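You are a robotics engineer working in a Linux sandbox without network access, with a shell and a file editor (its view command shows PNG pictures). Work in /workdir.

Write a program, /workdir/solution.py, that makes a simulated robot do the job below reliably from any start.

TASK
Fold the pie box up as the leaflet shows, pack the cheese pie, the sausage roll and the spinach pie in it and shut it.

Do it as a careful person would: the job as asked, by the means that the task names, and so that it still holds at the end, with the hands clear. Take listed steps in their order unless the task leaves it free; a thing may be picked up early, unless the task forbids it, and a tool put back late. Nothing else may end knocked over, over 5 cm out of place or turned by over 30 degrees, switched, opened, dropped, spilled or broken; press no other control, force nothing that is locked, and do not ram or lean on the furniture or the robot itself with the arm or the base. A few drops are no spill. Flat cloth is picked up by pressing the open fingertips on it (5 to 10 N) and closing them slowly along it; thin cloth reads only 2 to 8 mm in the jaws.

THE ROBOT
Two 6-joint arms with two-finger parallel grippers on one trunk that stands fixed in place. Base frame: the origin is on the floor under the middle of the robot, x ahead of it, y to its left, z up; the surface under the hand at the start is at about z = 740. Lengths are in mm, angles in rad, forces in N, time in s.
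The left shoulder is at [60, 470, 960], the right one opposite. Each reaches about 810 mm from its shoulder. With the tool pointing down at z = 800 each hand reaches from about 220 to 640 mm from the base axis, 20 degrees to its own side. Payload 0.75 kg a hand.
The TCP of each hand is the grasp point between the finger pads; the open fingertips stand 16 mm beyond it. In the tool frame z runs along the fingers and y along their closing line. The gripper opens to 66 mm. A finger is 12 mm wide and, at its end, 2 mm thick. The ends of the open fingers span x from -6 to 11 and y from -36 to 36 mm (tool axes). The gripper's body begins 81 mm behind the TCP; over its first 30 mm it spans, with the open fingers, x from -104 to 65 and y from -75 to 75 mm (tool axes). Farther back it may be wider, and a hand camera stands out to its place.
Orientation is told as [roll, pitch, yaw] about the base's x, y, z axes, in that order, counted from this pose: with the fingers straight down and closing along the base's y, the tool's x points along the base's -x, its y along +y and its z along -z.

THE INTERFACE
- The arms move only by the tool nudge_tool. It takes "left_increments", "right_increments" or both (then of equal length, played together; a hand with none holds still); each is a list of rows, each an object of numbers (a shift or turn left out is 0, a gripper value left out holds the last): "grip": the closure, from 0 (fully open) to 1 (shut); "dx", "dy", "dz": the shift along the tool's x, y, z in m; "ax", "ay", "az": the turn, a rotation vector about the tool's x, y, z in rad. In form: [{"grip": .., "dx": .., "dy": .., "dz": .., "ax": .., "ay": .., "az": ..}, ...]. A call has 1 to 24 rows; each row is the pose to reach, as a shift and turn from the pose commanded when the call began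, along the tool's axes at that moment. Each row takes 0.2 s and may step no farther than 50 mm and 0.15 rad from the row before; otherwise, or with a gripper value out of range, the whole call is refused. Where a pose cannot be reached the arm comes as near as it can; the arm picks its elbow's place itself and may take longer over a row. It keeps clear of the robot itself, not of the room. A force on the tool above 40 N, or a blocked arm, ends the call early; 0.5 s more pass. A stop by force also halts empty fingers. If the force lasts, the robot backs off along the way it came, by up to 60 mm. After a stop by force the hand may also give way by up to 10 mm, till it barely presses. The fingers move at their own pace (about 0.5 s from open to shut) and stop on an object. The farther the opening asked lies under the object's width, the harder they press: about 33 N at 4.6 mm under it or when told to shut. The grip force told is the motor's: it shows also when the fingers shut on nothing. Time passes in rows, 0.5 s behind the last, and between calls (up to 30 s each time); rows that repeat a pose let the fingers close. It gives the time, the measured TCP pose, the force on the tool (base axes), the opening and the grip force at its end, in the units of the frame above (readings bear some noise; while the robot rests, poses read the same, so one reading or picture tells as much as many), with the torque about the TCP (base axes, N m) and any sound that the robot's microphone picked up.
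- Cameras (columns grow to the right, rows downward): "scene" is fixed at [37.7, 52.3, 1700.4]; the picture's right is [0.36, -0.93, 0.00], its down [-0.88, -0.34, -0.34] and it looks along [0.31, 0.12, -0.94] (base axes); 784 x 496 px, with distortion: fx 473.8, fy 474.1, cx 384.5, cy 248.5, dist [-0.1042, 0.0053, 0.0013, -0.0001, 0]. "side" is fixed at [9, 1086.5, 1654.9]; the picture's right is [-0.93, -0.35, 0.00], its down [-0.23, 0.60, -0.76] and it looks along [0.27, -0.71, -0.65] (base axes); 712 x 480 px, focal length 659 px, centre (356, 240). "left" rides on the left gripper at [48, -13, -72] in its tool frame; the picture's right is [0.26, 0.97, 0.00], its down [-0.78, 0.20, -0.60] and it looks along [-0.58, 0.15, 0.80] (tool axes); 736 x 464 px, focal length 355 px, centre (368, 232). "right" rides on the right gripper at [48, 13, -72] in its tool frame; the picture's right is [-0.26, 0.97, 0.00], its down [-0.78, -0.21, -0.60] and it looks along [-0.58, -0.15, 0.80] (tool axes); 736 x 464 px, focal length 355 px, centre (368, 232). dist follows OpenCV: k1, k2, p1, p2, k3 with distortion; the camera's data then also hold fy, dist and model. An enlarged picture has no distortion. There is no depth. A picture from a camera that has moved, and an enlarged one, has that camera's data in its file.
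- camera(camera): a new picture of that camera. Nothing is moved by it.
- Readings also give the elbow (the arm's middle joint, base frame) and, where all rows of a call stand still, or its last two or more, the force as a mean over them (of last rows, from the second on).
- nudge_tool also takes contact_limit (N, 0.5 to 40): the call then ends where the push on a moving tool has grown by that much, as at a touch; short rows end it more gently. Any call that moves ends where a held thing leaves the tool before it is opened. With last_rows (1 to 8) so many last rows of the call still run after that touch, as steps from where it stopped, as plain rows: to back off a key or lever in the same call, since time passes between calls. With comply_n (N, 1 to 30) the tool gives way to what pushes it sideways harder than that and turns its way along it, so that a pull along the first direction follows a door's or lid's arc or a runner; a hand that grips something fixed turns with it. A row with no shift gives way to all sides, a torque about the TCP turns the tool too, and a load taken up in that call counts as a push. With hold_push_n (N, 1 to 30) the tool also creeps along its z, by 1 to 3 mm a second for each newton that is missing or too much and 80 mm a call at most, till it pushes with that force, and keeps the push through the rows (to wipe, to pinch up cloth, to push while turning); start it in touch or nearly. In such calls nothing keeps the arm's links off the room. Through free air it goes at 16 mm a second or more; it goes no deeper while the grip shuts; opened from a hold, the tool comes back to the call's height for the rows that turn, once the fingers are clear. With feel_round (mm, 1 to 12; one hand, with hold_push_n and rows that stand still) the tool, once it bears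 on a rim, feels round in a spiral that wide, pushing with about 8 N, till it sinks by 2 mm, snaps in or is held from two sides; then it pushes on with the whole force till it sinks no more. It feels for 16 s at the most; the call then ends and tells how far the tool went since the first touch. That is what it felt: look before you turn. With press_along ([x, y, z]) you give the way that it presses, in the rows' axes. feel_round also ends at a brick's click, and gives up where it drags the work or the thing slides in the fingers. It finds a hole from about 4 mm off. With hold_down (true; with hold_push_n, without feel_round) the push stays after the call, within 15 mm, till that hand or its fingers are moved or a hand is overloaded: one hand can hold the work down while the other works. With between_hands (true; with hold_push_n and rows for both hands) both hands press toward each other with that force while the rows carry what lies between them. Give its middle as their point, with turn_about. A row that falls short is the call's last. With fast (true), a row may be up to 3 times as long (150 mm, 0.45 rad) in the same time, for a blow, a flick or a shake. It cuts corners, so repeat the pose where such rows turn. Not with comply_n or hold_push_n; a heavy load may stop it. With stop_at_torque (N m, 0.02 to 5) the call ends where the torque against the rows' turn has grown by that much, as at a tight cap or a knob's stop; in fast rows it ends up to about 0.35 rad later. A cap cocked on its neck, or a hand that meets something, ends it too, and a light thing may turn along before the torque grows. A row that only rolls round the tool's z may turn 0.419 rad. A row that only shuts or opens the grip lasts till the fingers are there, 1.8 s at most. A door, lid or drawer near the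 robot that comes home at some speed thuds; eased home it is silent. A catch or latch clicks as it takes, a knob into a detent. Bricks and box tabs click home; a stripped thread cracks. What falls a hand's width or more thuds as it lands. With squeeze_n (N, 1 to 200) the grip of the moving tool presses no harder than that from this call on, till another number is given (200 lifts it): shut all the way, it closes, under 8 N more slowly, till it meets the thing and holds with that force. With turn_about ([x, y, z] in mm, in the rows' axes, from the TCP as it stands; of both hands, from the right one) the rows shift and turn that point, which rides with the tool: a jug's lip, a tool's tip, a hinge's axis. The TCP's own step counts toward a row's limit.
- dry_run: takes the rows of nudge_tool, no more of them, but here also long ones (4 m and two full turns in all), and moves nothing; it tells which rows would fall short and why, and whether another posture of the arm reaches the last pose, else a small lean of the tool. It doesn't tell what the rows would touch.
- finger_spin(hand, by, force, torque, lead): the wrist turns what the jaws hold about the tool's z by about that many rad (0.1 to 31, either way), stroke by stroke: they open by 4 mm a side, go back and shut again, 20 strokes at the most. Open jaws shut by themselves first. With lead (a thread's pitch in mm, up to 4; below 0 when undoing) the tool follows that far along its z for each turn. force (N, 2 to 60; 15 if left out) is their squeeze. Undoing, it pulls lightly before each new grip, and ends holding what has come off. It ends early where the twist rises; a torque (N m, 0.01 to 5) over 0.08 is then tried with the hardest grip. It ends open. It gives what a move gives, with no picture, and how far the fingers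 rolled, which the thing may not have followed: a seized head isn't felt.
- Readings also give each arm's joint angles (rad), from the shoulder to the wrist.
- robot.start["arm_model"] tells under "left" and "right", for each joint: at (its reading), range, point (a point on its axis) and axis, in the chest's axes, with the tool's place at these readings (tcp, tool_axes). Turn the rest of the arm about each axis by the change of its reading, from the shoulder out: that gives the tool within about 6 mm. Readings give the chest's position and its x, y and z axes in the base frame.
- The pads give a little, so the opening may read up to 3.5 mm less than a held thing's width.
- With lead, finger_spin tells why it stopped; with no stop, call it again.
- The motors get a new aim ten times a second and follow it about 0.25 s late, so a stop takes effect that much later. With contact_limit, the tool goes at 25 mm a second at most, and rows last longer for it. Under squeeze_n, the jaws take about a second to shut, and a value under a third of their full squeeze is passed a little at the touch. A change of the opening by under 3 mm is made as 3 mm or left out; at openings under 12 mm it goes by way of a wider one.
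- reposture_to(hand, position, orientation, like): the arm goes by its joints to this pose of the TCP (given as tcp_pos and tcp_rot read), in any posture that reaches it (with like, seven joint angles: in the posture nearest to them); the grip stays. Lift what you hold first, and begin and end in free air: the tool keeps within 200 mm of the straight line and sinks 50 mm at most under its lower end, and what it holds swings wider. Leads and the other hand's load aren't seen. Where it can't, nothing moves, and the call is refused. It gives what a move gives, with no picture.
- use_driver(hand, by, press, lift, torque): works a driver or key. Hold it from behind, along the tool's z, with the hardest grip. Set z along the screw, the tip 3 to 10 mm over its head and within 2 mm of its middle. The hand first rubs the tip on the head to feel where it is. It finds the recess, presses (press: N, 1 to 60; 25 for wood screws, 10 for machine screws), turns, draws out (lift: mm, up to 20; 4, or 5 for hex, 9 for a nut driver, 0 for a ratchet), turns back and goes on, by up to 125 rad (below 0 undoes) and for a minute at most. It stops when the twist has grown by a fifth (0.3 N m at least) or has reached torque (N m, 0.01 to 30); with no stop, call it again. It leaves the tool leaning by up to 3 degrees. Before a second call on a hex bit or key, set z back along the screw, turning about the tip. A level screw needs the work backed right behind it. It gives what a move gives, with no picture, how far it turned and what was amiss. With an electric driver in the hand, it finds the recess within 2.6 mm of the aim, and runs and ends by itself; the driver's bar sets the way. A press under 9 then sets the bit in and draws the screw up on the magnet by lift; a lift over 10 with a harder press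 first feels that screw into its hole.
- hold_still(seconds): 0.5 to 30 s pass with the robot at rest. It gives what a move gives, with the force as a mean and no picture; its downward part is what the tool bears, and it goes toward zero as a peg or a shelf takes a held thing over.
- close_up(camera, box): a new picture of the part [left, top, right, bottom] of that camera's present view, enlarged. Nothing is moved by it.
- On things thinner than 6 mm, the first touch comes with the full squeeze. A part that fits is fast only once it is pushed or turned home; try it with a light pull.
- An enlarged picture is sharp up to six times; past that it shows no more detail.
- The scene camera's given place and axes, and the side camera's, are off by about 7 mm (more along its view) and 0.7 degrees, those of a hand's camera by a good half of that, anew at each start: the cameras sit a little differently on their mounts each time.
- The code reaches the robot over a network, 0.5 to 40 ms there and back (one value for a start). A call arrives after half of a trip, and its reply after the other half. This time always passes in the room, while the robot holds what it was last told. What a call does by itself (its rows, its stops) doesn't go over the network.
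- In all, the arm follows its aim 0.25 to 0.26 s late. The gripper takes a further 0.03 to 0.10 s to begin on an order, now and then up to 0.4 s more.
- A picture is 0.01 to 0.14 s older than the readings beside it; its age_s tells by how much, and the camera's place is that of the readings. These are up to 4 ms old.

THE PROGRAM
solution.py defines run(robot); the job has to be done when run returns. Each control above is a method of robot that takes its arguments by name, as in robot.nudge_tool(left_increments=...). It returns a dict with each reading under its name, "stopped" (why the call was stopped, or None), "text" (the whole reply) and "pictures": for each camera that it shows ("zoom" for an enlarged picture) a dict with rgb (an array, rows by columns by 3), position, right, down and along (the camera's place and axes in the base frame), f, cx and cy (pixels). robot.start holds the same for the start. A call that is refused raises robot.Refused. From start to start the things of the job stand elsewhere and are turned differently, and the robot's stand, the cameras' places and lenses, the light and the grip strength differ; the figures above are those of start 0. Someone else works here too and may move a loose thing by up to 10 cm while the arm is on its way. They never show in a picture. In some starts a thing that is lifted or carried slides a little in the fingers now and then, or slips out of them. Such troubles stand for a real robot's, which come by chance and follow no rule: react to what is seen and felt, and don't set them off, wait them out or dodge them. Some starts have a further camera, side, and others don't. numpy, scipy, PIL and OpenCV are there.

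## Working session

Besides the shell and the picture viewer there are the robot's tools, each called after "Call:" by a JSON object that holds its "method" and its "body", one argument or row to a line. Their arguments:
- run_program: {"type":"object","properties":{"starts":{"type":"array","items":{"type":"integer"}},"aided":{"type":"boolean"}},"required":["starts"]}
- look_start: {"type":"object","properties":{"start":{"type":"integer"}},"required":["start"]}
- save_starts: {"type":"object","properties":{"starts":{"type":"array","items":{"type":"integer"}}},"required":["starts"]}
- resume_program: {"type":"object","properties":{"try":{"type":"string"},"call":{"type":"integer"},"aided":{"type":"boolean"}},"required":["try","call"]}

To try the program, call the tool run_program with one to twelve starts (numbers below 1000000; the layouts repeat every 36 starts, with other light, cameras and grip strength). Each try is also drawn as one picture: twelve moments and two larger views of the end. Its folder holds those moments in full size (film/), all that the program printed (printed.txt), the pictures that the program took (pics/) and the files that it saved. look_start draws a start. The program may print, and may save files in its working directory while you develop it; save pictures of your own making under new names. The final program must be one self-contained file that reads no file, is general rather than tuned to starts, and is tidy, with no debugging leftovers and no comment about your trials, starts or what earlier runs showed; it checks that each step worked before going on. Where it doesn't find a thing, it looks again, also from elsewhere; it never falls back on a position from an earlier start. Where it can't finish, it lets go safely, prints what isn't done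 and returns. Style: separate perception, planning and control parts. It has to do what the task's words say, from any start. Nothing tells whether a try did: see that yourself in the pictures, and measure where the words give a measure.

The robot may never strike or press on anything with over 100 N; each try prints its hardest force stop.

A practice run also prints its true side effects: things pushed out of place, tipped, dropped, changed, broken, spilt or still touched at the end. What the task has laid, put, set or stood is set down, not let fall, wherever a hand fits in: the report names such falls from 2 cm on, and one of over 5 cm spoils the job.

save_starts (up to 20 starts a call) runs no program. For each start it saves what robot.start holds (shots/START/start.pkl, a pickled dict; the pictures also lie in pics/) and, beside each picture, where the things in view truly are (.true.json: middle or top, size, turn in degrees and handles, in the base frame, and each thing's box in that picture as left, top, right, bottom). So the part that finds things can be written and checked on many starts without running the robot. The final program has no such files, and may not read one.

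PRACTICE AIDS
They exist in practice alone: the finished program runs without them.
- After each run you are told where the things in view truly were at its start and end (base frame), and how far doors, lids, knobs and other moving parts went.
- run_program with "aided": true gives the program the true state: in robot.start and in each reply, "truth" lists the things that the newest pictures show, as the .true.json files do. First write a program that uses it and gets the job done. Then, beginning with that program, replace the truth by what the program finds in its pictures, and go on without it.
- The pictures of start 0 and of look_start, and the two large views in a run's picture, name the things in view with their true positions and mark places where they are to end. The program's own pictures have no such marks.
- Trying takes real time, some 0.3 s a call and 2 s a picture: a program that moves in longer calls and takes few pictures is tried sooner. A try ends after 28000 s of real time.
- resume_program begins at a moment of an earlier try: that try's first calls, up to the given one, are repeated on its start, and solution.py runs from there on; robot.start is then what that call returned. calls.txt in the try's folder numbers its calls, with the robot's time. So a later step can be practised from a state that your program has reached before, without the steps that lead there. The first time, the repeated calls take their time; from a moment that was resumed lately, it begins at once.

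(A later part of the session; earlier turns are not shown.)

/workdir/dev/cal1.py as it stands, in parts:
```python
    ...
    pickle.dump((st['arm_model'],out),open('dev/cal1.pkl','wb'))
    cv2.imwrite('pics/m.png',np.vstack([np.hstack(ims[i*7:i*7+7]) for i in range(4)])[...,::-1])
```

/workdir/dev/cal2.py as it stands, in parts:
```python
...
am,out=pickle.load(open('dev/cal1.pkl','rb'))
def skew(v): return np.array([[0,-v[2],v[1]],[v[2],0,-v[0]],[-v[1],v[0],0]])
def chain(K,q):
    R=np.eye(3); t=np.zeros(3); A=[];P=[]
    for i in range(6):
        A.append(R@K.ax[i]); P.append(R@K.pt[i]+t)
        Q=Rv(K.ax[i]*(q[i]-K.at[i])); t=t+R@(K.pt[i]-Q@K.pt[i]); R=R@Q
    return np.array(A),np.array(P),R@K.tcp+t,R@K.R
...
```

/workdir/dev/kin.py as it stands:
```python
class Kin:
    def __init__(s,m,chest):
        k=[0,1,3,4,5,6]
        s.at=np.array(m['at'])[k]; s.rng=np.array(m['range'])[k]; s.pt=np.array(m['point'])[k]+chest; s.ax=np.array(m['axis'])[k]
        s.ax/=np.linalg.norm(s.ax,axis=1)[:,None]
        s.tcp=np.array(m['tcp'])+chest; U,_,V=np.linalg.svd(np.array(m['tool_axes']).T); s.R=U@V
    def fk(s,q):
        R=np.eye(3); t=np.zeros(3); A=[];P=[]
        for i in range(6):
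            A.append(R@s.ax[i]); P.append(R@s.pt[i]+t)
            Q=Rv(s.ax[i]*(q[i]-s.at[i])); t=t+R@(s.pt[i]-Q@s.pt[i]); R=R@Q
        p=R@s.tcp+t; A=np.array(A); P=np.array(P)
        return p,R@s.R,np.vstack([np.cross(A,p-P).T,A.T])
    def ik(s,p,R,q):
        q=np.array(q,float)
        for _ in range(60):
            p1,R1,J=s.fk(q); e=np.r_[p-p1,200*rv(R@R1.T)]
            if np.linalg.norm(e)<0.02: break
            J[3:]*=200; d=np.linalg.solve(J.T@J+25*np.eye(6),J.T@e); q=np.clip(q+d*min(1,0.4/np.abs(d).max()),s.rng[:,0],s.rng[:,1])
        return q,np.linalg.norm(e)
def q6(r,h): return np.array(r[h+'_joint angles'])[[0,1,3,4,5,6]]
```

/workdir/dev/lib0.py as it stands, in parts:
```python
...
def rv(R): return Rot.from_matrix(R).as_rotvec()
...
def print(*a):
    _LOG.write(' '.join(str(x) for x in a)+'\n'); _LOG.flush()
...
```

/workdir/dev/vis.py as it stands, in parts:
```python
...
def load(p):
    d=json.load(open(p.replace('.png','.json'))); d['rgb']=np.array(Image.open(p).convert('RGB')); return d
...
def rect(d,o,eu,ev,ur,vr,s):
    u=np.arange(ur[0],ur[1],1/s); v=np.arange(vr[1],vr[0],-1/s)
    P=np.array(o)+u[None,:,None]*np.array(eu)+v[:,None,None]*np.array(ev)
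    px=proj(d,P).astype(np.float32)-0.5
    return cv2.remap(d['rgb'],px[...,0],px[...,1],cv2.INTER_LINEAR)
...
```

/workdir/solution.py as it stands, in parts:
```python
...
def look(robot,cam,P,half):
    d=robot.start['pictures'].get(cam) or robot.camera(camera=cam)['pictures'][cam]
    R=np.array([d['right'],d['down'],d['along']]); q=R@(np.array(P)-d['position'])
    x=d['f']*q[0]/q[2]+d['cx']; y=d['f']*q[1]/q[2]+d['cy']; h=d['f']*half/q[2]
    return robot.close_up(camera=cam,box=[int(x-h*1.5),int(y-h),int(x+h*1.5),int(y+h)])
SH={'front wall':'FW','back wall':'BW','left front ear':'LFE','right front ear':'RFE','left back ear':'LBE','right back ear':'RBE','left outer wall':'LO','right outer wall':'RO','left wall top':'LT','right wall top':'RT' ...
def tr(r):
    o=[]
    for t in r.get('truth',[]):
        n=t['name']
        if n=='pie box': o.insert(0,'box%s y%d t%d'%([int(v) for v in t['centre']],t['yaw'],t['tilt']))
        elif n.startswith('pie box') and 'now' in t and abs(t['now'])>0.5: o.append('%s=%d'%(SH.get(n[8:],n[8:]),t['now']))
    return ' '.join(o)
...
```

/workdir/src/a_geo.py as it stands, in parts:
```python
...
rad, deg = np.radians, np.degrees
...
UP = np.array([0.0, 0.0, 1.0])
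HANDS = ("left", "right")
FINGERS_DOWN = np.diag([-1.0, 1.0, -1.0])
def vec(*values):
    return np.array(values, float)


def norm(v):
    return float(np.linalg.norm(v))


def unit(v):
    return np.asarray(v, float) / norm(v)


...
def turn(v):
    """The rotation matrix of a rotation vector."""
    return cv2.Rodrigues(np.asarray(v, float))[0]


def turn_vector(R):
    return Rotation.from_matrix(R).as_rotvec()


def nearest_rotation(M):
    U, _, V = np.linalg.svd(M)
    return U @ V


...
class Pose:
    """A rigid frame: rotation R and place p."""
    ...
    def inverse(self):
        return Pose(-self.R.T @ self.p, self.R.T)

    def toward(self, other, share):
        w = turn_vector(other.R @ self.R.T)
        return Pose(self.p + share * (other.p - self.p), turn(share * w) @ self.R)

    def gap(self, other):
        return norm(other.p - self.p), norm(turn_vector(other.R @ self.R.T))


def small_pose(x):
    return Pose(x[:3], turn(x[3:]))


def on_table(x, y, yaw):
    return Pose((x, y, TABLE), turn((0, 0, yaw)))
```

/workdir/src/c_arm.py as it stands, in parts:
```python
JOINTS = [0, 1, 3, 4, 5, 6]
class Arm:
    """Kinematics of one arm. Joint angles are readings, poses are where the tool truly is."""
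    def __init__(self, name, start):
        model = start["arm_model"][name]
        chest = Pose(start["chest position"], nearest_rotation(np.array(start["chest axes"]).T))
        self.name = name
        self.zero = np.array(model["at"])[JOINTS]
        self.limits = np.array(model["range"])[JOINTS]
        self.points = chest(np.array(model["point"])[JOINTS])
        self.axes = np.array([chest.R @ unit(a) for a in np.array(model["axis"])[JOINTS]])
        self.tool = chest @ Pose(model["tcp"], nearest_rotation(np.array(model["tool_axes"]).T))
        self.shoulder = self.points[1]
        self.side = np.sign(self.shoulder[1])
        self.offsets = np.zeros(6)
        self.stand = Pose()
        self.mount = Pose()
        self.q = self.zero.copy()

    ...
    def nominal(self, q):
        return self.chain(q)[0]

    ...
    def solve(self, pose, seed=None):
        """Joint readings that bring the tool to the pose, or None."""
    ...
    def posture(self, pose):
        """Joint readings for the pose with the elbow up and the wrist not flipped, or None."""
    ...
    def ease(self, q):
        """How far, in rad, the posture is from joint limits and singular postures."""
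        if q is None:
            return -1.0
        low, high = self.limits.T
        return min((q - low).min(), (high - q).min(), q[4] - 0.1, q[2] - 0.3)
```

```bash
cd /workdir; cat > src/e_motion.py <<'E'

class Trouble(Exception):
    """A step that did not go as planned."""


class Motion:
    """Moves the arms along paths of true tool poses and keeps track of what they were last told."""

    def __init__(self, robot):
        self.robot = robot
        self.arms = {h: Arm(h, robot.start) for h in HANDS}
        self.read(robot.start)
        self.aim = {h: self.reading(h) for h in HANDS}

    def read(self, reply):
        self.reply = reply
        for hand, arm in self.arms.items():
            arm.q = np.array(reply[hand + "_joint angles"])[JOINTS]
        return reply

    def reading(self, hand):
        R = Rotation.from_euler("xyz", self.reply[hand + "_tcp_rot"]).as_matrix() @ FINGERS_DOWN
        return Pose(self.reply[hand + "_tcp_pos"], R)

    def pose(self, hand):
        return self.arms[hand].pose()

    def aimed_pose(self, hand):
        """The true pose that the present command stands for."""
        arm = self.arms[hand]
        return self.aim[hand] @ arm.nominal(arm.q).inverse() @ arm.pose()

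    def force(self, hand):
        return np.array(self.reply[hand + "_contact_force"], float)

    def width(self, hand):
        return self.reply[hand + "_width"]

    def postures(self, hand, poses):
        arm, result = self.arms[hand], []
        for pose in poses:
            q = arm.solve(pose, result[-1] if result else None)
            if q is None:
                raise Trouble("the %s hand cannot reach %s" % (hand, np.round(pose.p)))
            result.append(q)
        return result

    def play(self, rows, grip=None, **options):
        """Plays rows of joint postures, {hand: [q]}; tells why the call was stopped, if it was."""
        count = max(len(r) for r in rows.values())
        for first in range(0, count, 24):
            request, played = {}, {}
            for hand, postures in rows.items():
                steps = range(first, min(first + 24, count))
                played[hand] = [self.arms[hand].nominal(postures[min(i, len(postures) - 1)]) for i in steps]
                played[hand] = self.within_steps(self.aim[hand], played[hand])
                request[hand + "_increments"] = [self.row(hand, p, (grip or {}).get(hand)) for p in played[hand]]
            if "press_along" in options:
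                (hand,) = rows
                options = dict(options, press_along=(self.aim[hand].R.T @ options["press_along"]).tolist())
            reply = self.read(self.robot.nudge_tool(**request, **options))
            lost = reply["stopped"] or "hold_push_n" in options or "out of reach" in reply["text"]
            for hand in rows:
                self.aim[hand] = self.reading(hand) if lost else played[hand][-1]
            if reply["stopped"]:
                return reply["stopped"]
        return None

    @staticmethod
    def within_steps(start, poses):
        result = []
        for pose in poses:
            shift, angle = start.gap(pose)
            start = start.toward(pose, min(1.0, 49 / max(shift, 1e-9), 0.147 / max(angle, 1e-9)))
            result.append(start)
        return result

    def row(self, hand, pose, grip):
        step = self.aim[hand].inverse() @ pose
        values = np.r_[step.p / 1000, turn_vector(step.R)]
        row = {key: float(v) for key, v in zip(("dx", "dy", "dz", "ax", "ay", "az"), values)}
        if grip is not None:
            row["grip"] = float(grip)
        return row

    def line(self, hand, *poses, step=30.0, rest=0):
        """Postures along straight lines from the present aim through the poses."""
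        path, start = [], self.aimed_pose(hand)
        for pose in poses:
            shift, angle = start.gap(pose)
            count = max(1, int(np.ceil(max(shift / step, angle / 0.12))))
            path += [start.toward(pose, (i + 1) / count) for i in range(count)]
            start = pose
        return self.postures(hand, path + [start] * rest)

    def swing(self, hand, *goals):
        """Postures along straight lines in joint space."""
        arm, path = self.arms[hand], []
        start = arm.q
        for goal in goals:
            marks = [arm.nominal(start + (goal - start) * s) for s in np.linspace(0, 1, 13)]
            gaps = np.array([a.gap(b) for a, b in zip(marks, marks[1:])])
            effort = np.r_[0, np.cumsum(np.maximum(gaps[:, 0] / 42, gaps[:, 1] / 0.13) + 1e-6)]
            count = int(np.ceil(effort[-1]))
            shares = np.interp(np.linspace(0, effort[-1], count + 1)[1:], effort, np.linspace(0, 1, 13))
            path += [start + (goal - start) * s for s in shares]
            start = goal
        return path

    def move(self, hand, *poses, step=30.0, rest=0, grip=None, **options):
        return self.play({hand: self.line(hand, *poses, step=step, rest=rest)}, {hand: grip}, **options)

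    def settle(self, hand, pose, within=1.5, tries=3):
        """Corrects the command until the tool rests at the pose."""
        for _ in range(tries):
            error = pose.p - self.pose(hand).p
            if norm(error) < within:
                break
            self.move(hand, self.aimed_pose(hand) + error)

    def wait(self, seconds):
        self.read(self.robot.hold_still(seconds=seconds))

E
cat > dev/x0.py <<'E'

# ---------------------------------------------------------------- dev helpers
import pickle, time
np.set_printoptions(precision=1, suppress=True, linewidth=200)
_LOG=open('log.txt','w')
def log(*a):
    _LOG.write(' '.join(str(x) for x in a)+'\n'); _LOG.flush()
SH={'front wall':'FW','back wall':'BW','left front ear':'LFE','right front ear':'RFE','left back ear':'LBE','right back ear':'RBE','left outer wall':'LO','right outer wall':'RO','left wall top':'LT','right wall top':'RT','left inner wall':'LI','right inner wall':'RI','lid':'LID','left lid wing':'LW','right lid wing':'RW','tuck flap':'TK'}
def tr(r):
    o=[]
    for t in r.get('truth',[]):
        n=t['name']
        if n=='pie box': o.insert(0,'box%s y%d t%d'%([int(v) for v in t['centre']],t['yaw'],t['tilt']))
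        elif n.startswith('pie box') and 'now' in t and abs(t['now'])>0.5: o.append('%s=%d'%(SH.get(n[8:],n[8:]),t['now']))
    return ' '.join(o[:1]+sorted(o[1:]))
_B=[None]
def truebox(m):
    t=[t for t in m.reply['truth'] if t['name']=='pie box']
    if t: _B[0]=on_table(*t[0]['centre'][:2],rad(t[0]['yaw']))
    return _B[0]
def sh(m,h,tag='',off=(2,0,16)):
    B=truebox(m); p=m.pose(h); a=m.aimed_pose(h); snd=[l for l in m.reply['text'].split('\n') if any(k in l for k in('sound','click','reach','clear','heard'))]
    log('%s t%.0f %s tip%s lag%s F%s w%.0f'%(tag,m.reply['time_s'],h[0],B.inverse()(p(off)),B.R.T@(p.p-a.p),B.R.T@m.force(h),m.width(h)),tr(m.reply),(m.reply['stopped'] or '')[:60],*snd)
def zoom(m,cam,P,half):
    d=m.robot.start['pictures'].get(cam) or m.robot.camera(camera=cam)['pictures'][cam]
    R=np.array([d['right'],d['down'],d['along']]); q=R@(np.array(P)-d['position']); H,W=d['rgb'].shape[:2]
    x=d['f']*q[0]/q[2]+d['cx']; y=d['f']*q[1]/q[2]+d['cy']; h=min(d['f']*half/q[2],H/2-1,W/3-1)
    x=np.clip(x,1.5*h,W-1.5*h); y=np.clip(y,h,H-h)
    return m.robot.close_up(camera=cam,box=[int(x-h*1.5),int(y-h),int(x+h*1.5),int(y+h)])
def shot(m,cam='side',at=(0,0,50),half=170): return zoom(m,cam,truebox(m)(at),half)
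def tool(B,tip,lean,tilt,spin=0.0,off=(2,0,16)):
    """tool in box frame; lean = azimuth (deg) toward which the top leans"""
    l=vec(np.cos(rad(lean)),np.sin(rad(lean)),0); z=-l*np.sin(rad(tilt))-UP*np.cos(rad(tilt)); y=l*np.cos(rad(tilt))-UP*np.sin(rad(tilt))
    R=np.stack([np.cross(y,z),y,z],1)@turn((0,0,rad(spin)))
    return B@Pose(np.array(tip,float)-R@np.array(off,float),R)
half=[(0,-111.5),(5.3,-112.9),(8.7,-116.2),(11,-122.7),(88.5,-122.7),(89.5,-120.8),(118,-119),(143,-105),(143,-64.7),(139,-60),(155.5,-59.4),(155.6,-56.3),(222.3,-53.3),(222.5,-43),(224,-41),(224,-21),(222.5,-19),(222.5,19),(224,21),(224,41),(222.5,43),(222.3,53.3),(155.6,56.3),(155.5,59.4),(139,60),(143,64.8),(143,105),(118,119),(89.5,121),(88,123),(83.5,123.3),(83.7,124.5),(91.7,125.8),(101.3,130),(111.7,137.6),(120,146.3),(128,156.3),(138.1,172),(138.1,212.4),(83.5,232),(83,236.8),(78.7,237),(78.7,273),(76.4,282.5),(71,289.2),(65,293.5),(56.5,295),(0,295)]
OUT=np.array(half+[(-u,v) for u,v in half[::-1]],float)
def _samp(O,step=4):
    P=[];N=[]
    for a,b in zip(O,np.roll(O,-1,0)):
        L=np.linalg.norm(b-a)
        if L<4: continue
        n=max(1,int(L/step)); t=(b-a)/L
        for k in range(n): P.append(a+(b-a)*(k+.5)/n); N.append([t[1],-t[0]])
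    return np.array(P),np.array(N)
def pnp(d,Bx):
    P,N=_samp(OUT); NO=len(P); mc=map_coordinates
    for su in(1,-1):
        for sv in(1,-1):
            S=np.array([(84.6,18.7),(88.1,18.7),(88.1,43.2),(84.6,43.2)])*[su,sv]
            p,n=_samp(S[::-1] if su*sv>0 else S,3); P=np.vstack([P,p]); N=np.vstack([N,n])
    im=cv2.GaussianBlur(d['rgb'].astype(np.float32),(0,0),0.8); s=im.sum(2)+3
    ch=(im[...,0]-im[...,2])/s; dark=cv2.dilate((s<0.55*np.percentile(s,75)).astype(np.uint8),np.ones((5,5),np.uint8)); dark=cv2.morphologyEx(dark,cv2.MORPH_OPEN,np.ones((13,13),np.uint8))
    R0=nearest_rotation(np.array([d['right'],d['down'],d['along']])); t0=np.array(d['position']); B=Bx.R
    X=Bx(np.c_[P,np.full(len(P),1.5)]); X2=X+np.c_[N,np.zeros(len(N))]@B.T; T=np.c_[-N[:,1],N[:,0],np.zeros(len(N))]@B.T
    def pr(x,X):
        q=(X-t0-x[:3])@(R0@turn(x[3:]/200).T).T; return q[:,:2]/np.maximum(q[:,2:],1)*d['f']+[d['cx'],d['cy']]-0.5
    x=np.zeros(6)
    for rng in(45,35,25,18,12,8,5,4,3,3):
        p=pr(x,X); t=pr(x,X+T)-p; t/=np.linalg.norm(t,axis=1)[:,None]+1e-9; n=np.c_[t[:,1],-t[:,0]]; n*=np.sign(((pr(x,X2)-p)*n).sum(1))[:,None]
        k=np.arange(-rng-2,rng+2.1,0.5); q=p[:,None]+k[None,:,None]*n[:,None]
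        pro=mc(ch,[q[...,1],q[...,0]],order=1,cval=np.nan); dk=mc(dark,[q[...,1],q[...,0]],order=0,cval=1)
        g=pro[:,:-4]-pro[:,4:]; g[~np.isfinite(g)|(dk[:,:-4]+dk[:,4:]>0)]=0
        g=g*np.exp(-0.5*(k[2:-2]/rng)**2)
        j=g.argmax(1); ok=(g.max(1)>0.02)&(j>0)&(j<g.shape[1]-1)&(dk[:,dk.shape[1]//2]==0)
        if rng>12: ok[NO:]=False
        jj=np.clip(j,1,g.shape[1]-2); i=np.arange(len(j)); a,b,c=g[i,jj-1],g[i,jj],g[i,jj+1]
        off=k[2:-2][jj]+0.25*(a-c)/np.minimum(a-2*b+c,-1e-9); tg=p+off[:,None]*n
        f=lambda x:np.r_[((pr(x,X[ok])-tg[ok])*n[ok]).sum(1),x/15*max(1,rng/6)*0.3]
        r=least_squares(f,x,loss='cauchy',f_scale=max(0.5,rng/6)); x=r.x
    C=np.linalg.inv(r.jac.T@r.jac)*0.25
    return Pose(t0,R0.T),Pose(t0+x[:3],turn(x[3:]/200)@R0.T),C,ok.sum(),np.median(np.abs(r.fun[:-6]))
def fit_arm(arm,obs):
    S=np.r_[rad([.4,.4,.4,2,2,2]),3,3,3,[.007]*3,2,2,2,[.007]*3]; piv=Pose(arm.shoulder)
    def put(x):
        x=x*S; arm.offsets=x[:6]; arm.mount=small_pose(x[6:12]); arm.stand=piv@small_pose(x[12:])@piv.inverse()
    def res(x):
        put(x); o=[x]
        for q,rel,true,C in obs:
            c=arm.pose(q)@rel@arm.mount; e=np.r_[true.p-c.p,200*turn_vector(true.R@c.R.T)]
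            o.append(np.linalg.solve(np.linalg.cholesky(C+np.eye(6)*0.9**2),e))
        return np.concatenate(o)
    r=least_squares(res,np.zeros(18)); put(r.x); return r
def save_cal(m): return {h:(a.offsets.tolist(),[a.mount.p.tolist(),turn_vector(a.mount.R).tolist()],[a.stand.p.tolist(),turn_vector(a.stand.R).tolist()]) for h,a in m.arms.items()}
def load_cal(m,c):
    for h,a in m.arms.items(): a.offsets=np.array(c[h][0]); a.mount=Pose(c[h][1][0],turn(c[h][1][1])); a.stand=Pose(c[h][2][0],turn(c[h][2][1]))
def parkq(m,h):
    a=m.arms[h]; return a.posture(Pose((330,a.side*430,1020),FINGERS_DOWN))
def park(m,*hs,grip=None): m.play({h:m.swing(h,parkq(m,h)) for h in hs},{h:grip for h in hs})
def calibrate(m):
    B=truebox(m); I=Pose()
    for h in HANDS:
        arm=m.arms[h]; obs=[]; C0=B((0,50,0)); az=deg(np.arctan2(*(arm.shoulder-C0)[1::-1]))
        for spin,dl,tilt in((-190,35,25),(-140,-40,35),(-90,0,5),(-60,45,35),(0,-30,20),(50,10,35)):
            best=None
            for back in range(0,300,20):
                T=tool(I,(0,0,0),az+dl,tilt,spin); al=T.R@unit((-0.35,0,0.93))
                c=C0+al/al[2]*230+unit((arm.shoulder-C0)*[1,1,0])*back
                T=Pose(c-T.R@vec(48,0,-72),T.R); q=arm.posture(T)
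                if arm.ease(q)>0.1 and 250<T.p[0]<520: best=q; break
            if best is None: log('no pose',h,spin); continue
            m.play({h:m.swing(h,best)+[best]},{h:0}); d=m.robot.camera(camera=h)['pictures'][h]
            c0,c,C,n,med=pnp(d,B); log(h,spin,back,best,n,'%.2f'%med,'lag',m.reading(h).p-m.aim[h].p)
            if n>50 and med<0.5: obs.append((arm.q.copy(),arm.nominal(arm.q).inverse()@c0,c,C))
        r=fit_arm(arm,obs); log(h,'off',deg(arm.offsets),'mount',arm.mount.p,'rms %.2f'%np.sqrt(np.mean(r.fun[18:]**2)))
        park(m,h)
    log('CAL=',save_cal(m))
E
cat > dev/e1.py <<'E'
def run(robot):
    m=Motion(robot); park(m,'left','right'); robot.camera(camera='scene'); m.wait(0.5)
    calibrate(m)
    # silhouettes of the left gripper from the side camera
    B=truebox(m); P=vec(400,560,1000)
    for yaw,g in((70,0),(160,0),(160,1),(70,1)):
        T=Pose(P,turn((0,0,rad(yaw-90)))@FINGERS_DOWN); v=unit(P-robot.start['pictures']['side']['position'])
        z=unit(-UP+v*(v@UP)); x=unit(np.cross(z,v)); R=np.stack([x,np.cross(z,x),z],1)@turn((0,0,rad(yaw-70)))
        q=m.arms['left'].posture(Pose(P,R)); log(q)
        if q is None: continue
        m.play({'left':m.swing('left',q)+[q]*3},{'left':g}); r=zoom(m,'side',P-z*60,120)
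        pickle.dump((m.pose('left').p,m.pose('left').R,r['pictures']['zoom']),open('sil%d_%d.pkl'%(yaw,g),'wb'))
    q=parkq(m,'left'); t=m.arms['left'].nominal(q); e=Rotation.from_matrix(t.R@FINGERS_DOWN).as_euler('xyz')
    for d in(0,3):
        t0=m.reply['time_s']; m.read(robot.reposture_to(hand='left',position=(t.p+d).tolist(),orientation=e.tolist())); log('repost',m.reply['time_s']-t0,m.reading('left').p-t.p-d,m.reply['text'][-200:])
E
cat > mk <<'E'
#!/bin/bash
cat src/a_geo.py src/c_arm.py src/e_motion.py dev/x0.py "$@" > solution.py; python3 -m py_compile solution.py
E
chmod +x mk; ./mk dev/e1.py
```

```text
(no output)
```

Call:
{"method": "run_program", "body": {
  "starts": [1],
  "aided": true
}}

```text
start 1: the program ran to its end; ended at 92 s after 42 calls; force stops 0; side effects: none; picture: runs/016_start1/film.png
truly, at the start (base frame, mm): pie box middle [371.0, 172.0, 741.0], turned -96.0 degrees; cheese pie middle [526.0, -306.0, 754.0], turned 54.0 degrees; pie box inside top [375.0, 171.0, 742.0], turned -96.0 degrees; sausage roll middle [455.0, -255.0, 755.0], turned 54.0 degrees; spinach pie middle [383.0, -203.0, 754.0], turned 54.0 degrees; pastry tray middle [455.0, -255.0, 744.0], turned 54.0 degrees; pie box front wall middle [281.0, 181.0, 741.0], turned to 0.0 degrees (shut 90.0, open 0.0); pie box right front ear middle [271.0, 67.0, 741.0], turned to -0.0 degrees (shut 90.0, open 0.0); pie box right outer wall middle [359.0, 49.0, 741.0], turned to -0.0 degrees (shut 90.0, open 0.0); pie box right wall top middle [356.0, 15.0, 741.0], turned to 0.0 degrees (shut 90.0, open 0.0); pie box back wall middle [461.0, 163.0, 741.0], turned to -0.0 degrees (shut 90.0, open 0.0); pie box right back ear middle [448.0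, 49.0, 741.0], turned to 0.0 degrees (shut 90.0, open 0.0); pie box right inner wall middle [352.0, -18.0, 741.0], turned to 0.0 degrees (shut 90.0, open 0.0); pie box left front ear middle [294.0, 294.0, 741.0], turned to -0.0 degrees (shut 90.0, open 0.0); pie box left outer wall middle [383.0, 294.0, 741.0], turned to -0.0 degrees (shut 90.0, open 0.0); pie box left back ear middle [471.0, 277.0, 741.0], turned to 0.0 degrees (shut 90.0, open 0.0)
truly, at the end (base frame, mm): pie box middle [371.0, 172.0, 741.0], turned -96.0 degrees; cheese pie middle [526.0, -306.0, 754.0], turned 54.0 degrees; pie box inside top [375.0, 171.0, 742.0], turned -96.0 degrees; sausage roll middle [455.0, -255.0, 755.0], turned 54.0 degrees; spinach pie middle [383.0, -203.0, 754.0], turned 54.0 degrees; pie box left inner wall middle [390.0, 362.0, 741.0], turned to 0.0 degrees (shut 90.0, open 0.0); pie box left wall top middle [386.0, 328.0, 741.0], turned to 0.0 degrees (shut 90.0, open 0.0); pie box left front ear middle [294.0, 294.0, 741.0], turned to -0.0 degrees (shut 90.0, open 0.0); pie box left outer wall middle [383.0, 294.0, 741.0], turned to -0.0 degrees (shut 90.0, open 0.0); dehumidifier fan middle [530.0, -690.0, 910.0], turned to -0.0 degrees (shut 0.0, open 360.0); pie box left back ear middle [471.0, 277.0, 741.0], turned to 0.0 degrees (shut 90.0, open 0.0); pastry tray middle [455.0, -255.0, 744.0], turned 54.0 degrees; pie box front wall middle [281.0, 181.0, 741.0], turned to 0.0 degrees (shut 90.0, open 0.0); pie box left lid wing middle [562.0, 260.0, 741.0], turned to 0.0 degrees (shut 90.0, open 0.0); pie box back wall middle [461.0, 163.0, 741.0], turned to -0.0 degrees (shut 90.0, open 0.0)
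truly, parts that move: pie box front wall turns from 90 (shut) to 0 (open) degrees: 0 at the start, 0 to 0 on the way, 0 at the end; pie box right front ear turns from 90 (shut) to 0 (open) degrees: -0 at the start, -0 to -0 on the way, -0 at the end; pie box right outer wall turns from 90 (shut) to 0 (open) degrees: -0 at the start, -0 to -0 on the way, -0 at the end; pie box right wall top turns from 90 (shut) to 0 (open) degrees: 0 at the start, 0 to 0 on the way, 0 at the end; pie box back wall turns from 90 (shut) to 0 (open) degrees: -0 at the start, -0 to -0 on the way, -0 at the end; pie box right back ear turns from 90 (shut) to 0 (open) degrees: 0 at the start, 0 to 0 on the way, 0 at the end; pie box right inner wall turns from 90 (shut) to 0 (open) degrees: 0 at the start, 0 to 0 on the way, 0 at the end; pie box left front ear turns from 90 (shut) to 0 (open) degrees: -0 at the start, -0 to -0 on the way, -0 at the end
```

```bash
cd /workdir; cat runs/016_start1/log.txt | cut -c1-900; ls runs/016_start1; python3 - <<'E'
import pickle,glob,sys,numpy as np,cv2
sys.path.insert(0,'dev')
from vis import *
ims=[]
for f in sorted(glob.glob('runs/016_start1/sil*.pkl')):
    p,R,d=pickle.load(open(f,'rb')); e=R[:,0] if 'sil70' in f else R[:,1]
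    a=rect(d,p,e,-R[:,2],(-120,120),(-30,170),2.5); a=(255*(a/255)**0.55).astype(np.uint8)[...,::-1].copy()
    for k in range(-120,120,20): cv2.line(a,(int((k+120)*2.5),0),(int((k+120)*2.5),500),(0,200,255) if k else (0,0,255),1)
    for k in range(-20,170,20): cv2.line(a,(0,int((170-k)*2.5)),(600,int((170-k)*2.5)),(0,200,255) if k else (0,0,255),1)
    cv2.putText(a,f[-12:],(5,20),0,0.6,(255,0,0),2); ims.append(a)
while len(ims)<4: ims.append(ims[0]*0)
cv2.imwrite('pics/m.png',np.vstack([np.hstack(ims[:2]),np.hstack(ims[2:])]))
E
```

```text
left -190 0 [ 0.9  0.   2.2 -0.5  0.7 -0.3] 208 0.14 lag [ 1.4 -0.4  4.6]
left -140 0 [0.3 0.3 1.9 0.8 0.8 2.4] 183 0.24 lag [-3.9 -2.4 -0.3]
no pose left -90
left -60 0 [ 1.1  0.3  1.9 -0.8  0.8 -2. ] 168 0.24 lag [1.6 4.1 0.2]
left 0 0 [0.6 0.1 2.  0.3 0.7 0.8] 216 0.27 lag [-1.1 -3.  -1.9]
no pose left 50
left off [-0.1 -0.2 -0.1  1.  -0.4 -2.7] mount [-1.9  1.7  4.6] rms 0.60
right -190 0 [1.  0.9 0.8 0.3 1.2 0.6] 248 0.21 lag [-0.4 -1.  -0.6]
right -140 60 [ 1.3  0.9  0.8 -0.6  1.1 -2.9] 201 0.30 lag [ 5.  -0.9  2.3]
no pose right -90
right -60 60 [0.8 1.  0.7 0.6 1.2 2.5] 165 0.28 lag [ 1.  -0.8 -1.4]
right 0 20 [ 1.1  1.   0.6 -0.2  1.3 -1. ] 258 0.26 lag [ 3.3 -2.7 -3.5]
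right 50 0 [ 0.8  0.4  1.6  0.4  0.6 -1.4] 320 0.26 lag [ 0.2 -0.6 -7.9]
right off [ 0.2 -0.5  0.3 -0.3 -2.   2.1] mount [-1.6 -2.3  6.3] rms 1.28
CAL= {'left': ([-0.0008984188244494128, -0.0029275674672042933, -0.0011671275703899983, 0.01661738120640069, -0.007228556201544283, -0.047137289218642076], [[-1.9053296605190666, 1.7479490195496998, 4.608005308170264], [-0.0020783669621252565, -0.004839055036766173, -0.0005308036087832593]], [[0.5500506517597401, -0.4808461856404733, -2.2771030097990206], [3.2681545478253255e-06, -0.0013210633015103635, 0.0009030844382473484]]), 'right': ([0.0028097466041002365, -0.009289756692966946, 0.005222824371300727, -0.004584527820834081, -0.035471026648310706, 0.03725728403974149], [[-1.648268549484579, -2.2823016158221874, 6.261026284145316], [0.0036797144833874526, 0.0028347583954564256, 0.004653324798507259]], [[-9.310118017577274, -0.10196196365774313, -0.12437579198558524], [0.002002768066824969, 0.0014832992651233738, 0.0028249905918838313]])}
[-0.5  0.2  1.6  0.4  1.7  2.5]
[-0.5  0.2  1.6  0.4  1.7  0.9]
[-0.5  0.2  1.6  0.4  1.7  0.9]
[-0.5  0.2  1.6  0.4  1.7  2.5]
repost 2.4000000000000057 [ 0.6  0.7 -4.8] ght_joint angles: [0.14, -0.239, 0.0, 1.967, 0.009, 1.45, 0.103]
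right_elbow: [47.1, -472.0, 1265.9]
chest position: [-0.1, -0.1, 960.0]
chest axes: [[1.0, 0.0, 0.0], [0.0, 1.0, 0.0], [0.0, 0.0, 1.0]]
repost 0.7999999999999972 [-3.2 -1.9 -7.5] ght_joint angles: [0.14, -0.239, 0.0, 1.967, 0.009, 1.45, 0.103]
right_elbow: [47.1, -472.0, 1265.9]
chest position: [-0.1, -0.1, 960.0]
chest axes: [[1.0, 0.0, 0.0], [0.0, 1.0, 0.0], [0.0, 0.0, 1.0]]
calls.txt
film
film.png
log.txt
pics
printed.txt
sil160_0.pkl
sil160_1.pkl
sil70_0.pkl
sil70_1.pkl
solution.py
```

View /workdir/pics/m.png

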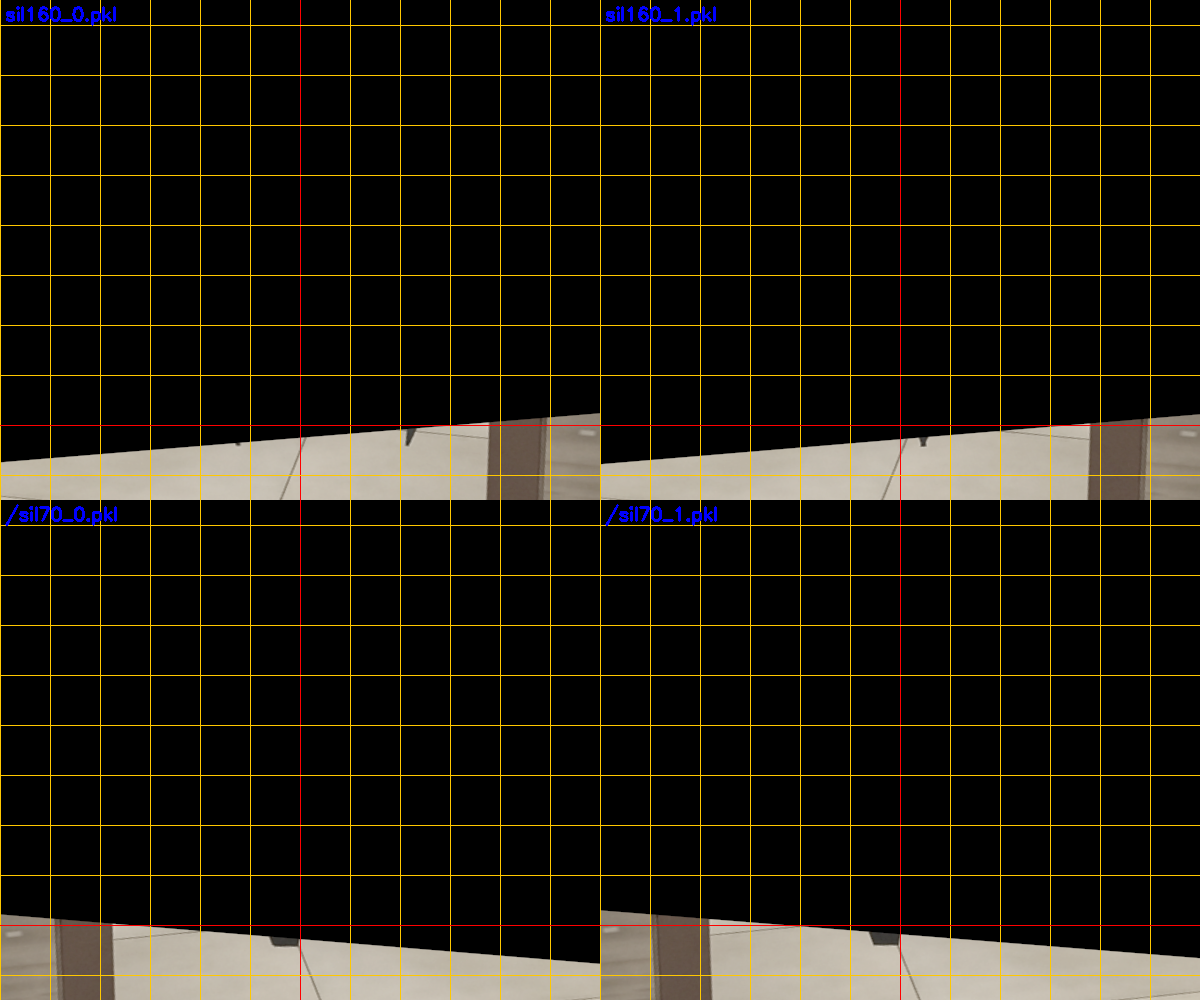

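```bash
cd /workdir; cat > dev/cal3.py <<'E'
exec(open('dev/cal2.py').read().split("for h in('left','right'):")[0])
for h in('left','right'):
    K=Kin(am[h],np.array([0,0,960.])); O=[o for o in out if o[0]==h]
    qs=np.array([q6(o[1],h) for o in O]); sg=np.sign(np.diff(np.vstack([[-0.49 if h=='left' else 0,-.3,2.1,0,1.4,0],qs]),axis=0))
    for js in([],[0],[1],[2],[3],[4],[5],[0,3,5],[0,1,2,3,4,5]):
        As=[];bs=[];Cs=[];Ws=[]
        for k,(_,r,tt,dR,C,c0,c) in enumerate(O):
            q=q6(r,h); A,P,p,R=chain(K,q)
            J=np.vstack([np.cross(A,c0-P).T,200*A.T])
            M=np.zeros((6,6)); M[:3,:3]=R; M[3:,3:]=R
            cols=[J*np.radians(1.5),M*[3,3,3,1.5,1.5,1.5],np.vstack([np.c_[np.eye(3)*3,-skew(c0-P[0])*0.01],np.c_[np.zeros((3,3)),np.eye(3)*2]]),(J*sg[k]*np.radians(1))[:,js]]
            As.append(np.hstack(cols)); bs.append(np.r_[c-c0,200*rv(dR)]); Ws.append(np.linalg.inv(np.linalg.cholesky(C+np.eye(6)*.5**2)))
            T=np.eye(6); T[:3,3:]=-skew(p-c0)/200; Cs.append(T)
        def solve(idx):
            A=np.vstack([Ws[i]@As[i] for i in idx]); b=np.concatenate([Ws[i]@bs[i] for i in idx])
            return np.linalg.solve(A.T@A+np.eye(A.shape[1]),A.T@b)
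        n=len(O); x=solve(range(n))
        loo=np.array([Cs[i]@(bs[i]-As[i]@solve([j for j in range(n) if j!=i])) for i in range(n)])
        print(h,js,'loo',np.sqrt((loo[:,:3]**2).mean(0)),np.degrees(np.sqrt((loo[:,3:]**2).mean(0))/200),'play',x[18:])
    print(x[:6]*1.5,x[6:9]*3,x[12:15]*3,np.degrees(x[15:18]*.01))
E
python3 dev/cal3.py
```

```text
left [] loo [1.45 1.13 0.57] [0.3  0.24 0.18] play []
left [0] loo [1.46 1.17 0.57] [0.3  0.24 0.18] play [-0.02]
left [1] loo [1.47 1.12 0.56] [0.3  0.25 0.18] play [-0.01]
left [2] loo [1.49 1.13 0.51] [0.3  0.24 0.18] play [0.03]
left [3] loo [1.46 1.13 0.58] [0.29 0.24 0.18] play [-0.04]
left [4] loo [1.45 1.13 0.57] [0.3  0.25 0.18] play [-0.01]
left [5] loo [1.45 1.13 0.56] [0.3  0.24 0.18] play [0.08]
left [0, 3, 5] loo [1.47 1.17 0.58] [0.29 0.24 0.17] play [-0.01 -0.03  0.07]
left [0, 1, 2, 3, 4, 5] loo [1.58 1.19 0.46] [0.3  0.25 0.17] play [-0.01  0.02  0.05 -0.02  0.01  0.07]
[-0.31  0.07 -0.39  2.19 -2.22 -1.93] [-7.09  1.8   5.51] [-6.04  3.33  0.8 ] [-0.32  0.32  0.05]
right [] loo [1.78 1.13 1.04] [0.26 0.29 0.19] play []
right [0] loo [1.85 1.14 1.03] [0.26 0.29 0.19] play [-0.02]
right [1] loo [1.79 1.12 1.09] [0.26 0.29 0.19] play [-0.]
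right [2] loo [1.79 1.12 1.07] [0.26 0.29 0.19] play [0.02]
right [3] loo [1.78 1.13 1.04] [0.26 0.29 0.19] play [0.01]
right [4] loo [1.78 1.13 1.03] [0.26 0.29 0.19] play [-0.01]
right [5] loo [1.78 1.13 1.03] [0.27 0.29 0.18] play [-0.02]
right [0, 3, 5] loo [1.85 1.15 1.03] [0.27 0.29 0.19] play [-0.02  0.   -0.02]
right [0, 1, 2, 3, 4, 5] loo [1.84 1.16 1.1 ] [0.27 0.3  0.19] play [-0.02  0.    0.02  0.01 -0.02 -0.01]
[ 0.08 -0.24  0.07 -0.75 -1.11  0.72] [ 3.31 -1.08 -2.89] [-3.41  0.86  2.75] [-0.16  0.3   0.01]
```

```bash
cd /workdir; grep -n "" runs/016_start1/calls.txt | sed -n '25,36p' | cut -c1-120; grep CAL= runs/016_start1/log.txt > dev/cal_s1.py
python3 - <<'E'
s=open('/workdir/src/e_motion.py').read()
old=s[s.index('            if "press_along" in options:'):s.index('    @staticmethod\n    def within_steps')]
new='''            if press is not None:
                (hand,) = rows
                options["press_along"] = (self.aim[hand].R.T @ press).tolist()
            reply = self.read(self.robot.nudge_tool(**request, **options))
            self.follow(played, press)
            if reply["stopped"]:
                return reply["stopped"]
        return None

    def follow(self, played, press):
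        """Works out where the last call has left the commands."""
        stop = self.reply["stopped"]
        gentle = stop and "contact limit" in stop.replace("_", " ")
        for hand in HANDS:
            now = self.reading(hand)
            if (stop and not gentle) or hand + " hand out of reach" in self.reply["text"]:
                self.aim[hand] = now
            elif hand in played:
                aim = played[hand][-1]
                if gentle:
                    marks = [self.aim[hand]] + played[hand]
                    between = [a.toward(b, s) for a, b in zip(marks, marks[1:]) for s in np.linspace(0, 1, 9)]
                    aim = min(between, key=lambda pose: norm(pose.p - now.p))
                if press is not None:
                    aim = aim + press * ((now.p - aim.p) @ press)
                self.aim[hand] = aim

'''
s=s.replace(old,new).replace("def play(self, rows, grip=None, **options):","def play(self, rows, grip=None, press=None, **options):")
open('/workdir/src/e_motion.py','w').write(s)
E
cat > dev/x1.py <<'E'
def pick_spin(m,h,f,spins):
    a=m.arms[h]; return max(spins,key=lambda s:min(0.5,a.ease(a.posture(f(s))))-0.02*abs((a.posture(f(s)) if a.posture(f(s)) is not None else a.q)[5]-a.q[5]))
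def goto(m,h,T,via=(),grip=None):
    a=m.arms[h]; qs=[a.posture(P) for P in list(via)+[T]]
    if any(q is None for q in qs): raise Trouble('unreachable %s'%T.p)
    return m.play({h:m.swing(h,*qs)},{h:grip})
def touch(m,h,depth=30,lim=2.5):
    r=m.move(h,m.aimed_pose(h)+vec(0,0,-depth),step=4,contact_limit=lim); return r
def press(m,h,F=10,rows=5): return m.move(h,m.aimed_pose(h),rest=rows,hold_push_n=F,press=-UP,hold_down=True)
def lift(m,h,d,**k): return m.move(h,m.aimed_pose(h)+np.array(d,float),**k)
def drag(m,h,vias,at=(0,0),spin=None,F=8):
    B=truebox(m); f=lambda s,B=B,w=15: tool(B,(*at,w),0,0,s)
    if spin is None:
        a=m.arms[h]; spin=max((0,180),key=lambda s:min(a.ease(a.posture(f(s,V))) for V in [B]+vias)-(abs(a.posture(f(s))[5]-a.posture(f(s,vias[-1]))[5])>3.3)*9)
    goto(m,h,f(spin),[f(spin,B,150)],0); m.settle(h,f(spin)); log(touch(m,h)); sh(m,h,'touch'); press(m,h,F)
    w=B.inverse()(m.aimed_pose(h)((2,0,16)))[2]
    m.move(h,*[f(spin,V,w) for V in vias],step=12,rest=2,hold_push_n=F,press=-UP); sh(m,h,'dragged')
    m.move(h,m.pose(h)+vec(0,0,-1)); lift(m,h,(0,0,40)); sh(m,h,'off')
def hold_at(m,h,at,lean,tilt,spins=(90,-90),F=10,high=True,grip=0):
    B=truebox(m); f=lambda s,w=15: tool(B,(*at,w),lean,tilt,s); s=pick_spin(m,h,f,spins)
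    goto(m,h,f(s),[f(s,120)] if high else [],grip); m.settle(h,f(s)); touch(m,h); sh(m,h,'h-touch'); press(m,h,F); sh(m,h,'hold')
def scoop(m,h,edge,lean,tilt,L,upto,over=14,spins=(0,180),gap=12,curl=None):
    """edge: (u,v) on the flap's free edge; lean: outward azimuth; L: hinge to edge"""
    B=truebox(m); o=vec(np.cos(rad(lean)),np.sin(rad(lean)),0); E=vec(*edge,0)
    of=lambda s:(2,34 if s==0 else -34,16)
    f=lambda s,d=gap,w=12: tool(B,E+o*d+UP*w,lean,tilt,s,of(s)); s=pick_spin(m,h,f,spins)
    goto(m,h,f(s),[f(s,gap+10,120)],0); m.settle(h,f(s)); touch(m,h); sh(m,h,'s-touch',of(s))
    w0=B.inverse()(m.aimed_pose(h)(of(s)))[2]
    m.move(h,f(s,-over,w0),step=2.5,rest=1,hold_push_n=2,press=-UP); sh(m,h,'slid',of(s))
    w0=B.inverse()(m.pose(h)(of(s)))[2]; r=L-over*0.7
    for a0,a1 in zip(upto,upto[1:]):
        P=[f(s,r*np.cos(a)-L,w0+L*np.sin(a)*(1-0.3*a)) for a in rad(np.linspace(a0,a1,9)[1:])]
        m.move(h,*P); sh(m,h,'arc%d'%a1,of(s))
    return s
def sweep(m,h,hinge,lean,tilt,r,angles,spins=(0,180),via=True,az=None):
    B=truebox(m); o=vec(np.cos(rad(lean)),np.sin(rad(lean)),0); H=vec(*hinge,1); az=lean if az is None else az
    def f(s,a,r=r): a=rad(a); return tool(B,H+o*(r*np.cos(a)+3*np.sin(a))+UP*(r*np.sin(a)-3*np.cos(a)),az,tilt,s)
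    s=pick_spin(m,h,lambda s:f(s,90),spins)
    if via:
        T=f(s,angles[0])+B.R@o*45; goto(m,h,T,[T+vec(0,0,70)+B.R@o*20],1); m.settle(h,T); m.move(h,f(s,angles[0]),step=10); sh(m,h,'in')
    for a0,a1 in zip(angles,angles[1:]):
        m.move(h,*[f(s,a) for a in np.linspace(a0,a1,2+int(abs(a1-a0)/8))[1:]]); sh(m,h,'sw%d'%a1)
E
cat > dev/e2.py <<'E'
def run(robot):
    m=Motion(robot); load_cal(m,CAL); robot.camera(camera='scene'); m.wait(0.5)
    B=truebox(m)
    drag(m,'left',[on_table(350,200,rad(-80)),on_table(360,200,rad(-20)),on_table(365,150,rad(5))])
    hold_at(m,'left',(0,42),90,25,high=False); shot(m)
    scoop(m,'right',(-30,-122.7),-90,30,64,[0,15,45,80]); shot(m); shot(m,'scene')
    lift(m,'right',truebox(m).R@vec(0,-70,30)); sh(m,'right','back')
    sweep(m,'right',(-30,-58.5),-90,45,42,[20,60,100,140,155]); shot(m); shot(m,'scene')
    touch(m,'right',15,4); sh(m,'right','limit'); press(m,'right',8); sh(m,'right','pressed')
    m.move('left',m.pose('left')+vec(0,0,60)); sh(m,'left','off'); shot(m)
E
./mk dev/cal_s1.py dev/x1.py dev/e2.py
```

```text
25:25 60.2 s camera
26:26 65.7 s nudge_tool
27:27 68.0 s nudge_tool
28:28 68.0 s camera
29:29 69.8 s nudge_tool
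30:30 69.8 s camera
31:31 74.0 s nudge_tool
32:32 79.3 s nudge_tool
33:33 80.2 s nudge_tool
34:34 80.3 s close_up
35:35 83.8 s nudge_tool
36:36 83.8 s close_up
```

Call:
{"method": "resume_program", "body": {
  "try": "runs/016_start1",
  "call": 31,
  "aided": true
}}

```text
start 1: the program crashed; ended at 101 s after 19 calls; force stops 0; side effects: pie box is still touched; picture: runs/017_start1/film.png
truly, at the start (base frame, mm): pie box middle [371.0, 172.0, 741.0], turned -96.0 degrees; cheese pie middle [526.0, -306.0, 754.0], turned 54.0 degrees; pie box inside top [375.0, 171.0, 742.0], turned -96.0 degrees; sausage roll middle [455.0, -255.0, 755.0], turned 54.0 degrees; spinach pie middle [383.0, -203.0, 754.0], turned 54.0 degrees; pastry tray middle [455.0, -255.0, 744.0], turned 54.0 degrees; pie box front wall middle [281.0, 181.0, 741.0], turned to 0.0 degrees (shut 90.0, open 0.0); pie box right front ear middle [271.0, 67.0, 741.0], turned to -0.0 degrees (shut 90.0, open 0.0); pie box right outer wall middle [359.0, 49.0, 741.0], turned to -0.0 degrees (shut 90.0, open 0.0); pie box right wall top middle [356.0, 15.0, 741.0], turned to 0.0 degrees (shut 90.0, open 0.0); pie box back wall middle [461.0, 163.0, 741.0], turned to -0.0 degrees (shut 90.0, open 0.0); pie box right back ear middle [448.0, 49.0, 741.0], turned to 0.0 degrees (shut 90.0, open 0.0); pie box right inner wall middle [352.0, -18.0, 741.0], turned to 0.0 degrees (shut 90.0, open 0.0); pie box left front ear middle [294.0, 294.0, 741.0], turned to -0.0 degrees (shut 90.0, open 0.0); pie box left outer wall middle [383.0, 294.0, 741.0], turned to -0.0 degrees (shut 90.0, open 0.0); pie box left back ear middle [471.0, 277.0, 741.0], turned to 0.0 degrees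 (shut 90.0, open 0.0)
truly, at the end (base frame, mm): pie box middle [349.0, 123.0, 741.0], turned -87.0 degrees; cheese pie middle [526.0, -306.0, 754.0], turned 54.0 degrees; pie box inside top [353.0, 124.0, 742.0], turned -87.0 degrees; sausage roll middle [455.0, -255.0, 755.0], turned 54.0 degrees; spinach pie middle [383.0, -203.0, 754.0], turned 54.0 degrees; pie box back wall middle [439.0, 128.0, 741.0], turned to 0.0 degrees (shut 90.0, open 0.0); pie box left back ear middle [432.0, 242.0, 741.0], turned to 0.1 degrees (shut 90.0, open 0.0); pie box right back ear middle [443.0, 14.0, 741.0], turned to 0.0 degrees (shut 90.0, open 0.0); pie box left outer wall middle [343.0, 246.0, 741.0], turned to 0.0 degrees (shut 90.0, open 0.0); pie box right outer wall middle [355.0, 1.0, 741.0], turned to 0.1 degrees (shut 90.0, open 0.0); pie box lid middle [528.0, 132.0, 741.0], turned to 0.0 degrees (shut 90.0, open 0.0); pie box front wall middle [259.0, 119.0, 741.0], turned to 0.2 degrees (shut 90.0, open 0.0); pie box left wall top middle [341.0, 281.0, 741.0], turned to 0.0 degrees (shut 90.0, open 0.0); pie box right wall top middle [357.0, -34.0, 741.0], turned to -0.0 degrees (shut 90.0, open 0.0); pie box left lid wing middle [525.0, 239.0, 741.0], turned to 0.1 degrees (shut 90.0, open 0.0); pie box right lid wing middle [535.0, 26.0, 741.0], turned to 0.1 degrees (shut 90.0, open 0.0)
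truly, parts that move: pie box front wall turns from 90 (shut) to 0 (open) degrees: 0 at the start, 0 to 0.2 on the way, 0.2 at the end; pie box right front ear turns from 90 (shut) to 0 (open) degrees: -0 at the start, -0 to -0 on the way, 0 at the end; pie box right outer wall turns from 90 (shut) to 0 (open) degrees: -0 at the start, -0 to 0.1 on the way, 0.1 at the end; pie box right wall top turns from 90 (shut) to 0 (open) degrees: 0 at the start, 0 to 0 on the way, -0 at the end; pie box back wall turns from 90 (shut) to 0 (open) degrees: -0 at the start, -0 to -0 on the way, 0 at the end; pie box right back ear turns from 90 (shut) to 0 (open) degrees: 0 at the start, 0 to 0 on the way, 0 at the end; pie box right inner wall turns from 90 (shut) to 0 (open) degrees: 0 at the start, 0 to 0 on the way, 0 at the end; pie box left front ear turns from 90 (shut) to 0 (open) degrees: -0 at the start, -0 to -0 on the way, 0 at the end
Traceback (most recent call last):
  File "solution.py", line 454, in run
    scoop(m,'right',(-30,-122.7),-90,30,64,[0,15,45,80]); shot(m); shot(m,'scene')
    ~~~~~^^^^^^^^^^^^^^^^^^^^^^^^^^^^^^^^^^^^^^^^^^^^^^^
  File "solution.py", line 433, in scoop
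    goto(m,h,f(s),[f(s,gap+10,120)],0); m.settle(h,f(s)); touch(m,h); sh(m,h,'s-touch',of(s))
    ~~~~^^^^^^^^^^^^^^^^^^^^^^^^^^^^^^
  File "solution.py", line 411, in goto
    if any(q is None for q in qs): raise Trouble('unreachable %s'%T.p)
                                   ^^^^^^^^^^^^^^^^^^^^^^^^^^^^^^^^^^^
<run_path>.Trouble: unreachable [234.2 149.  782.9]
```

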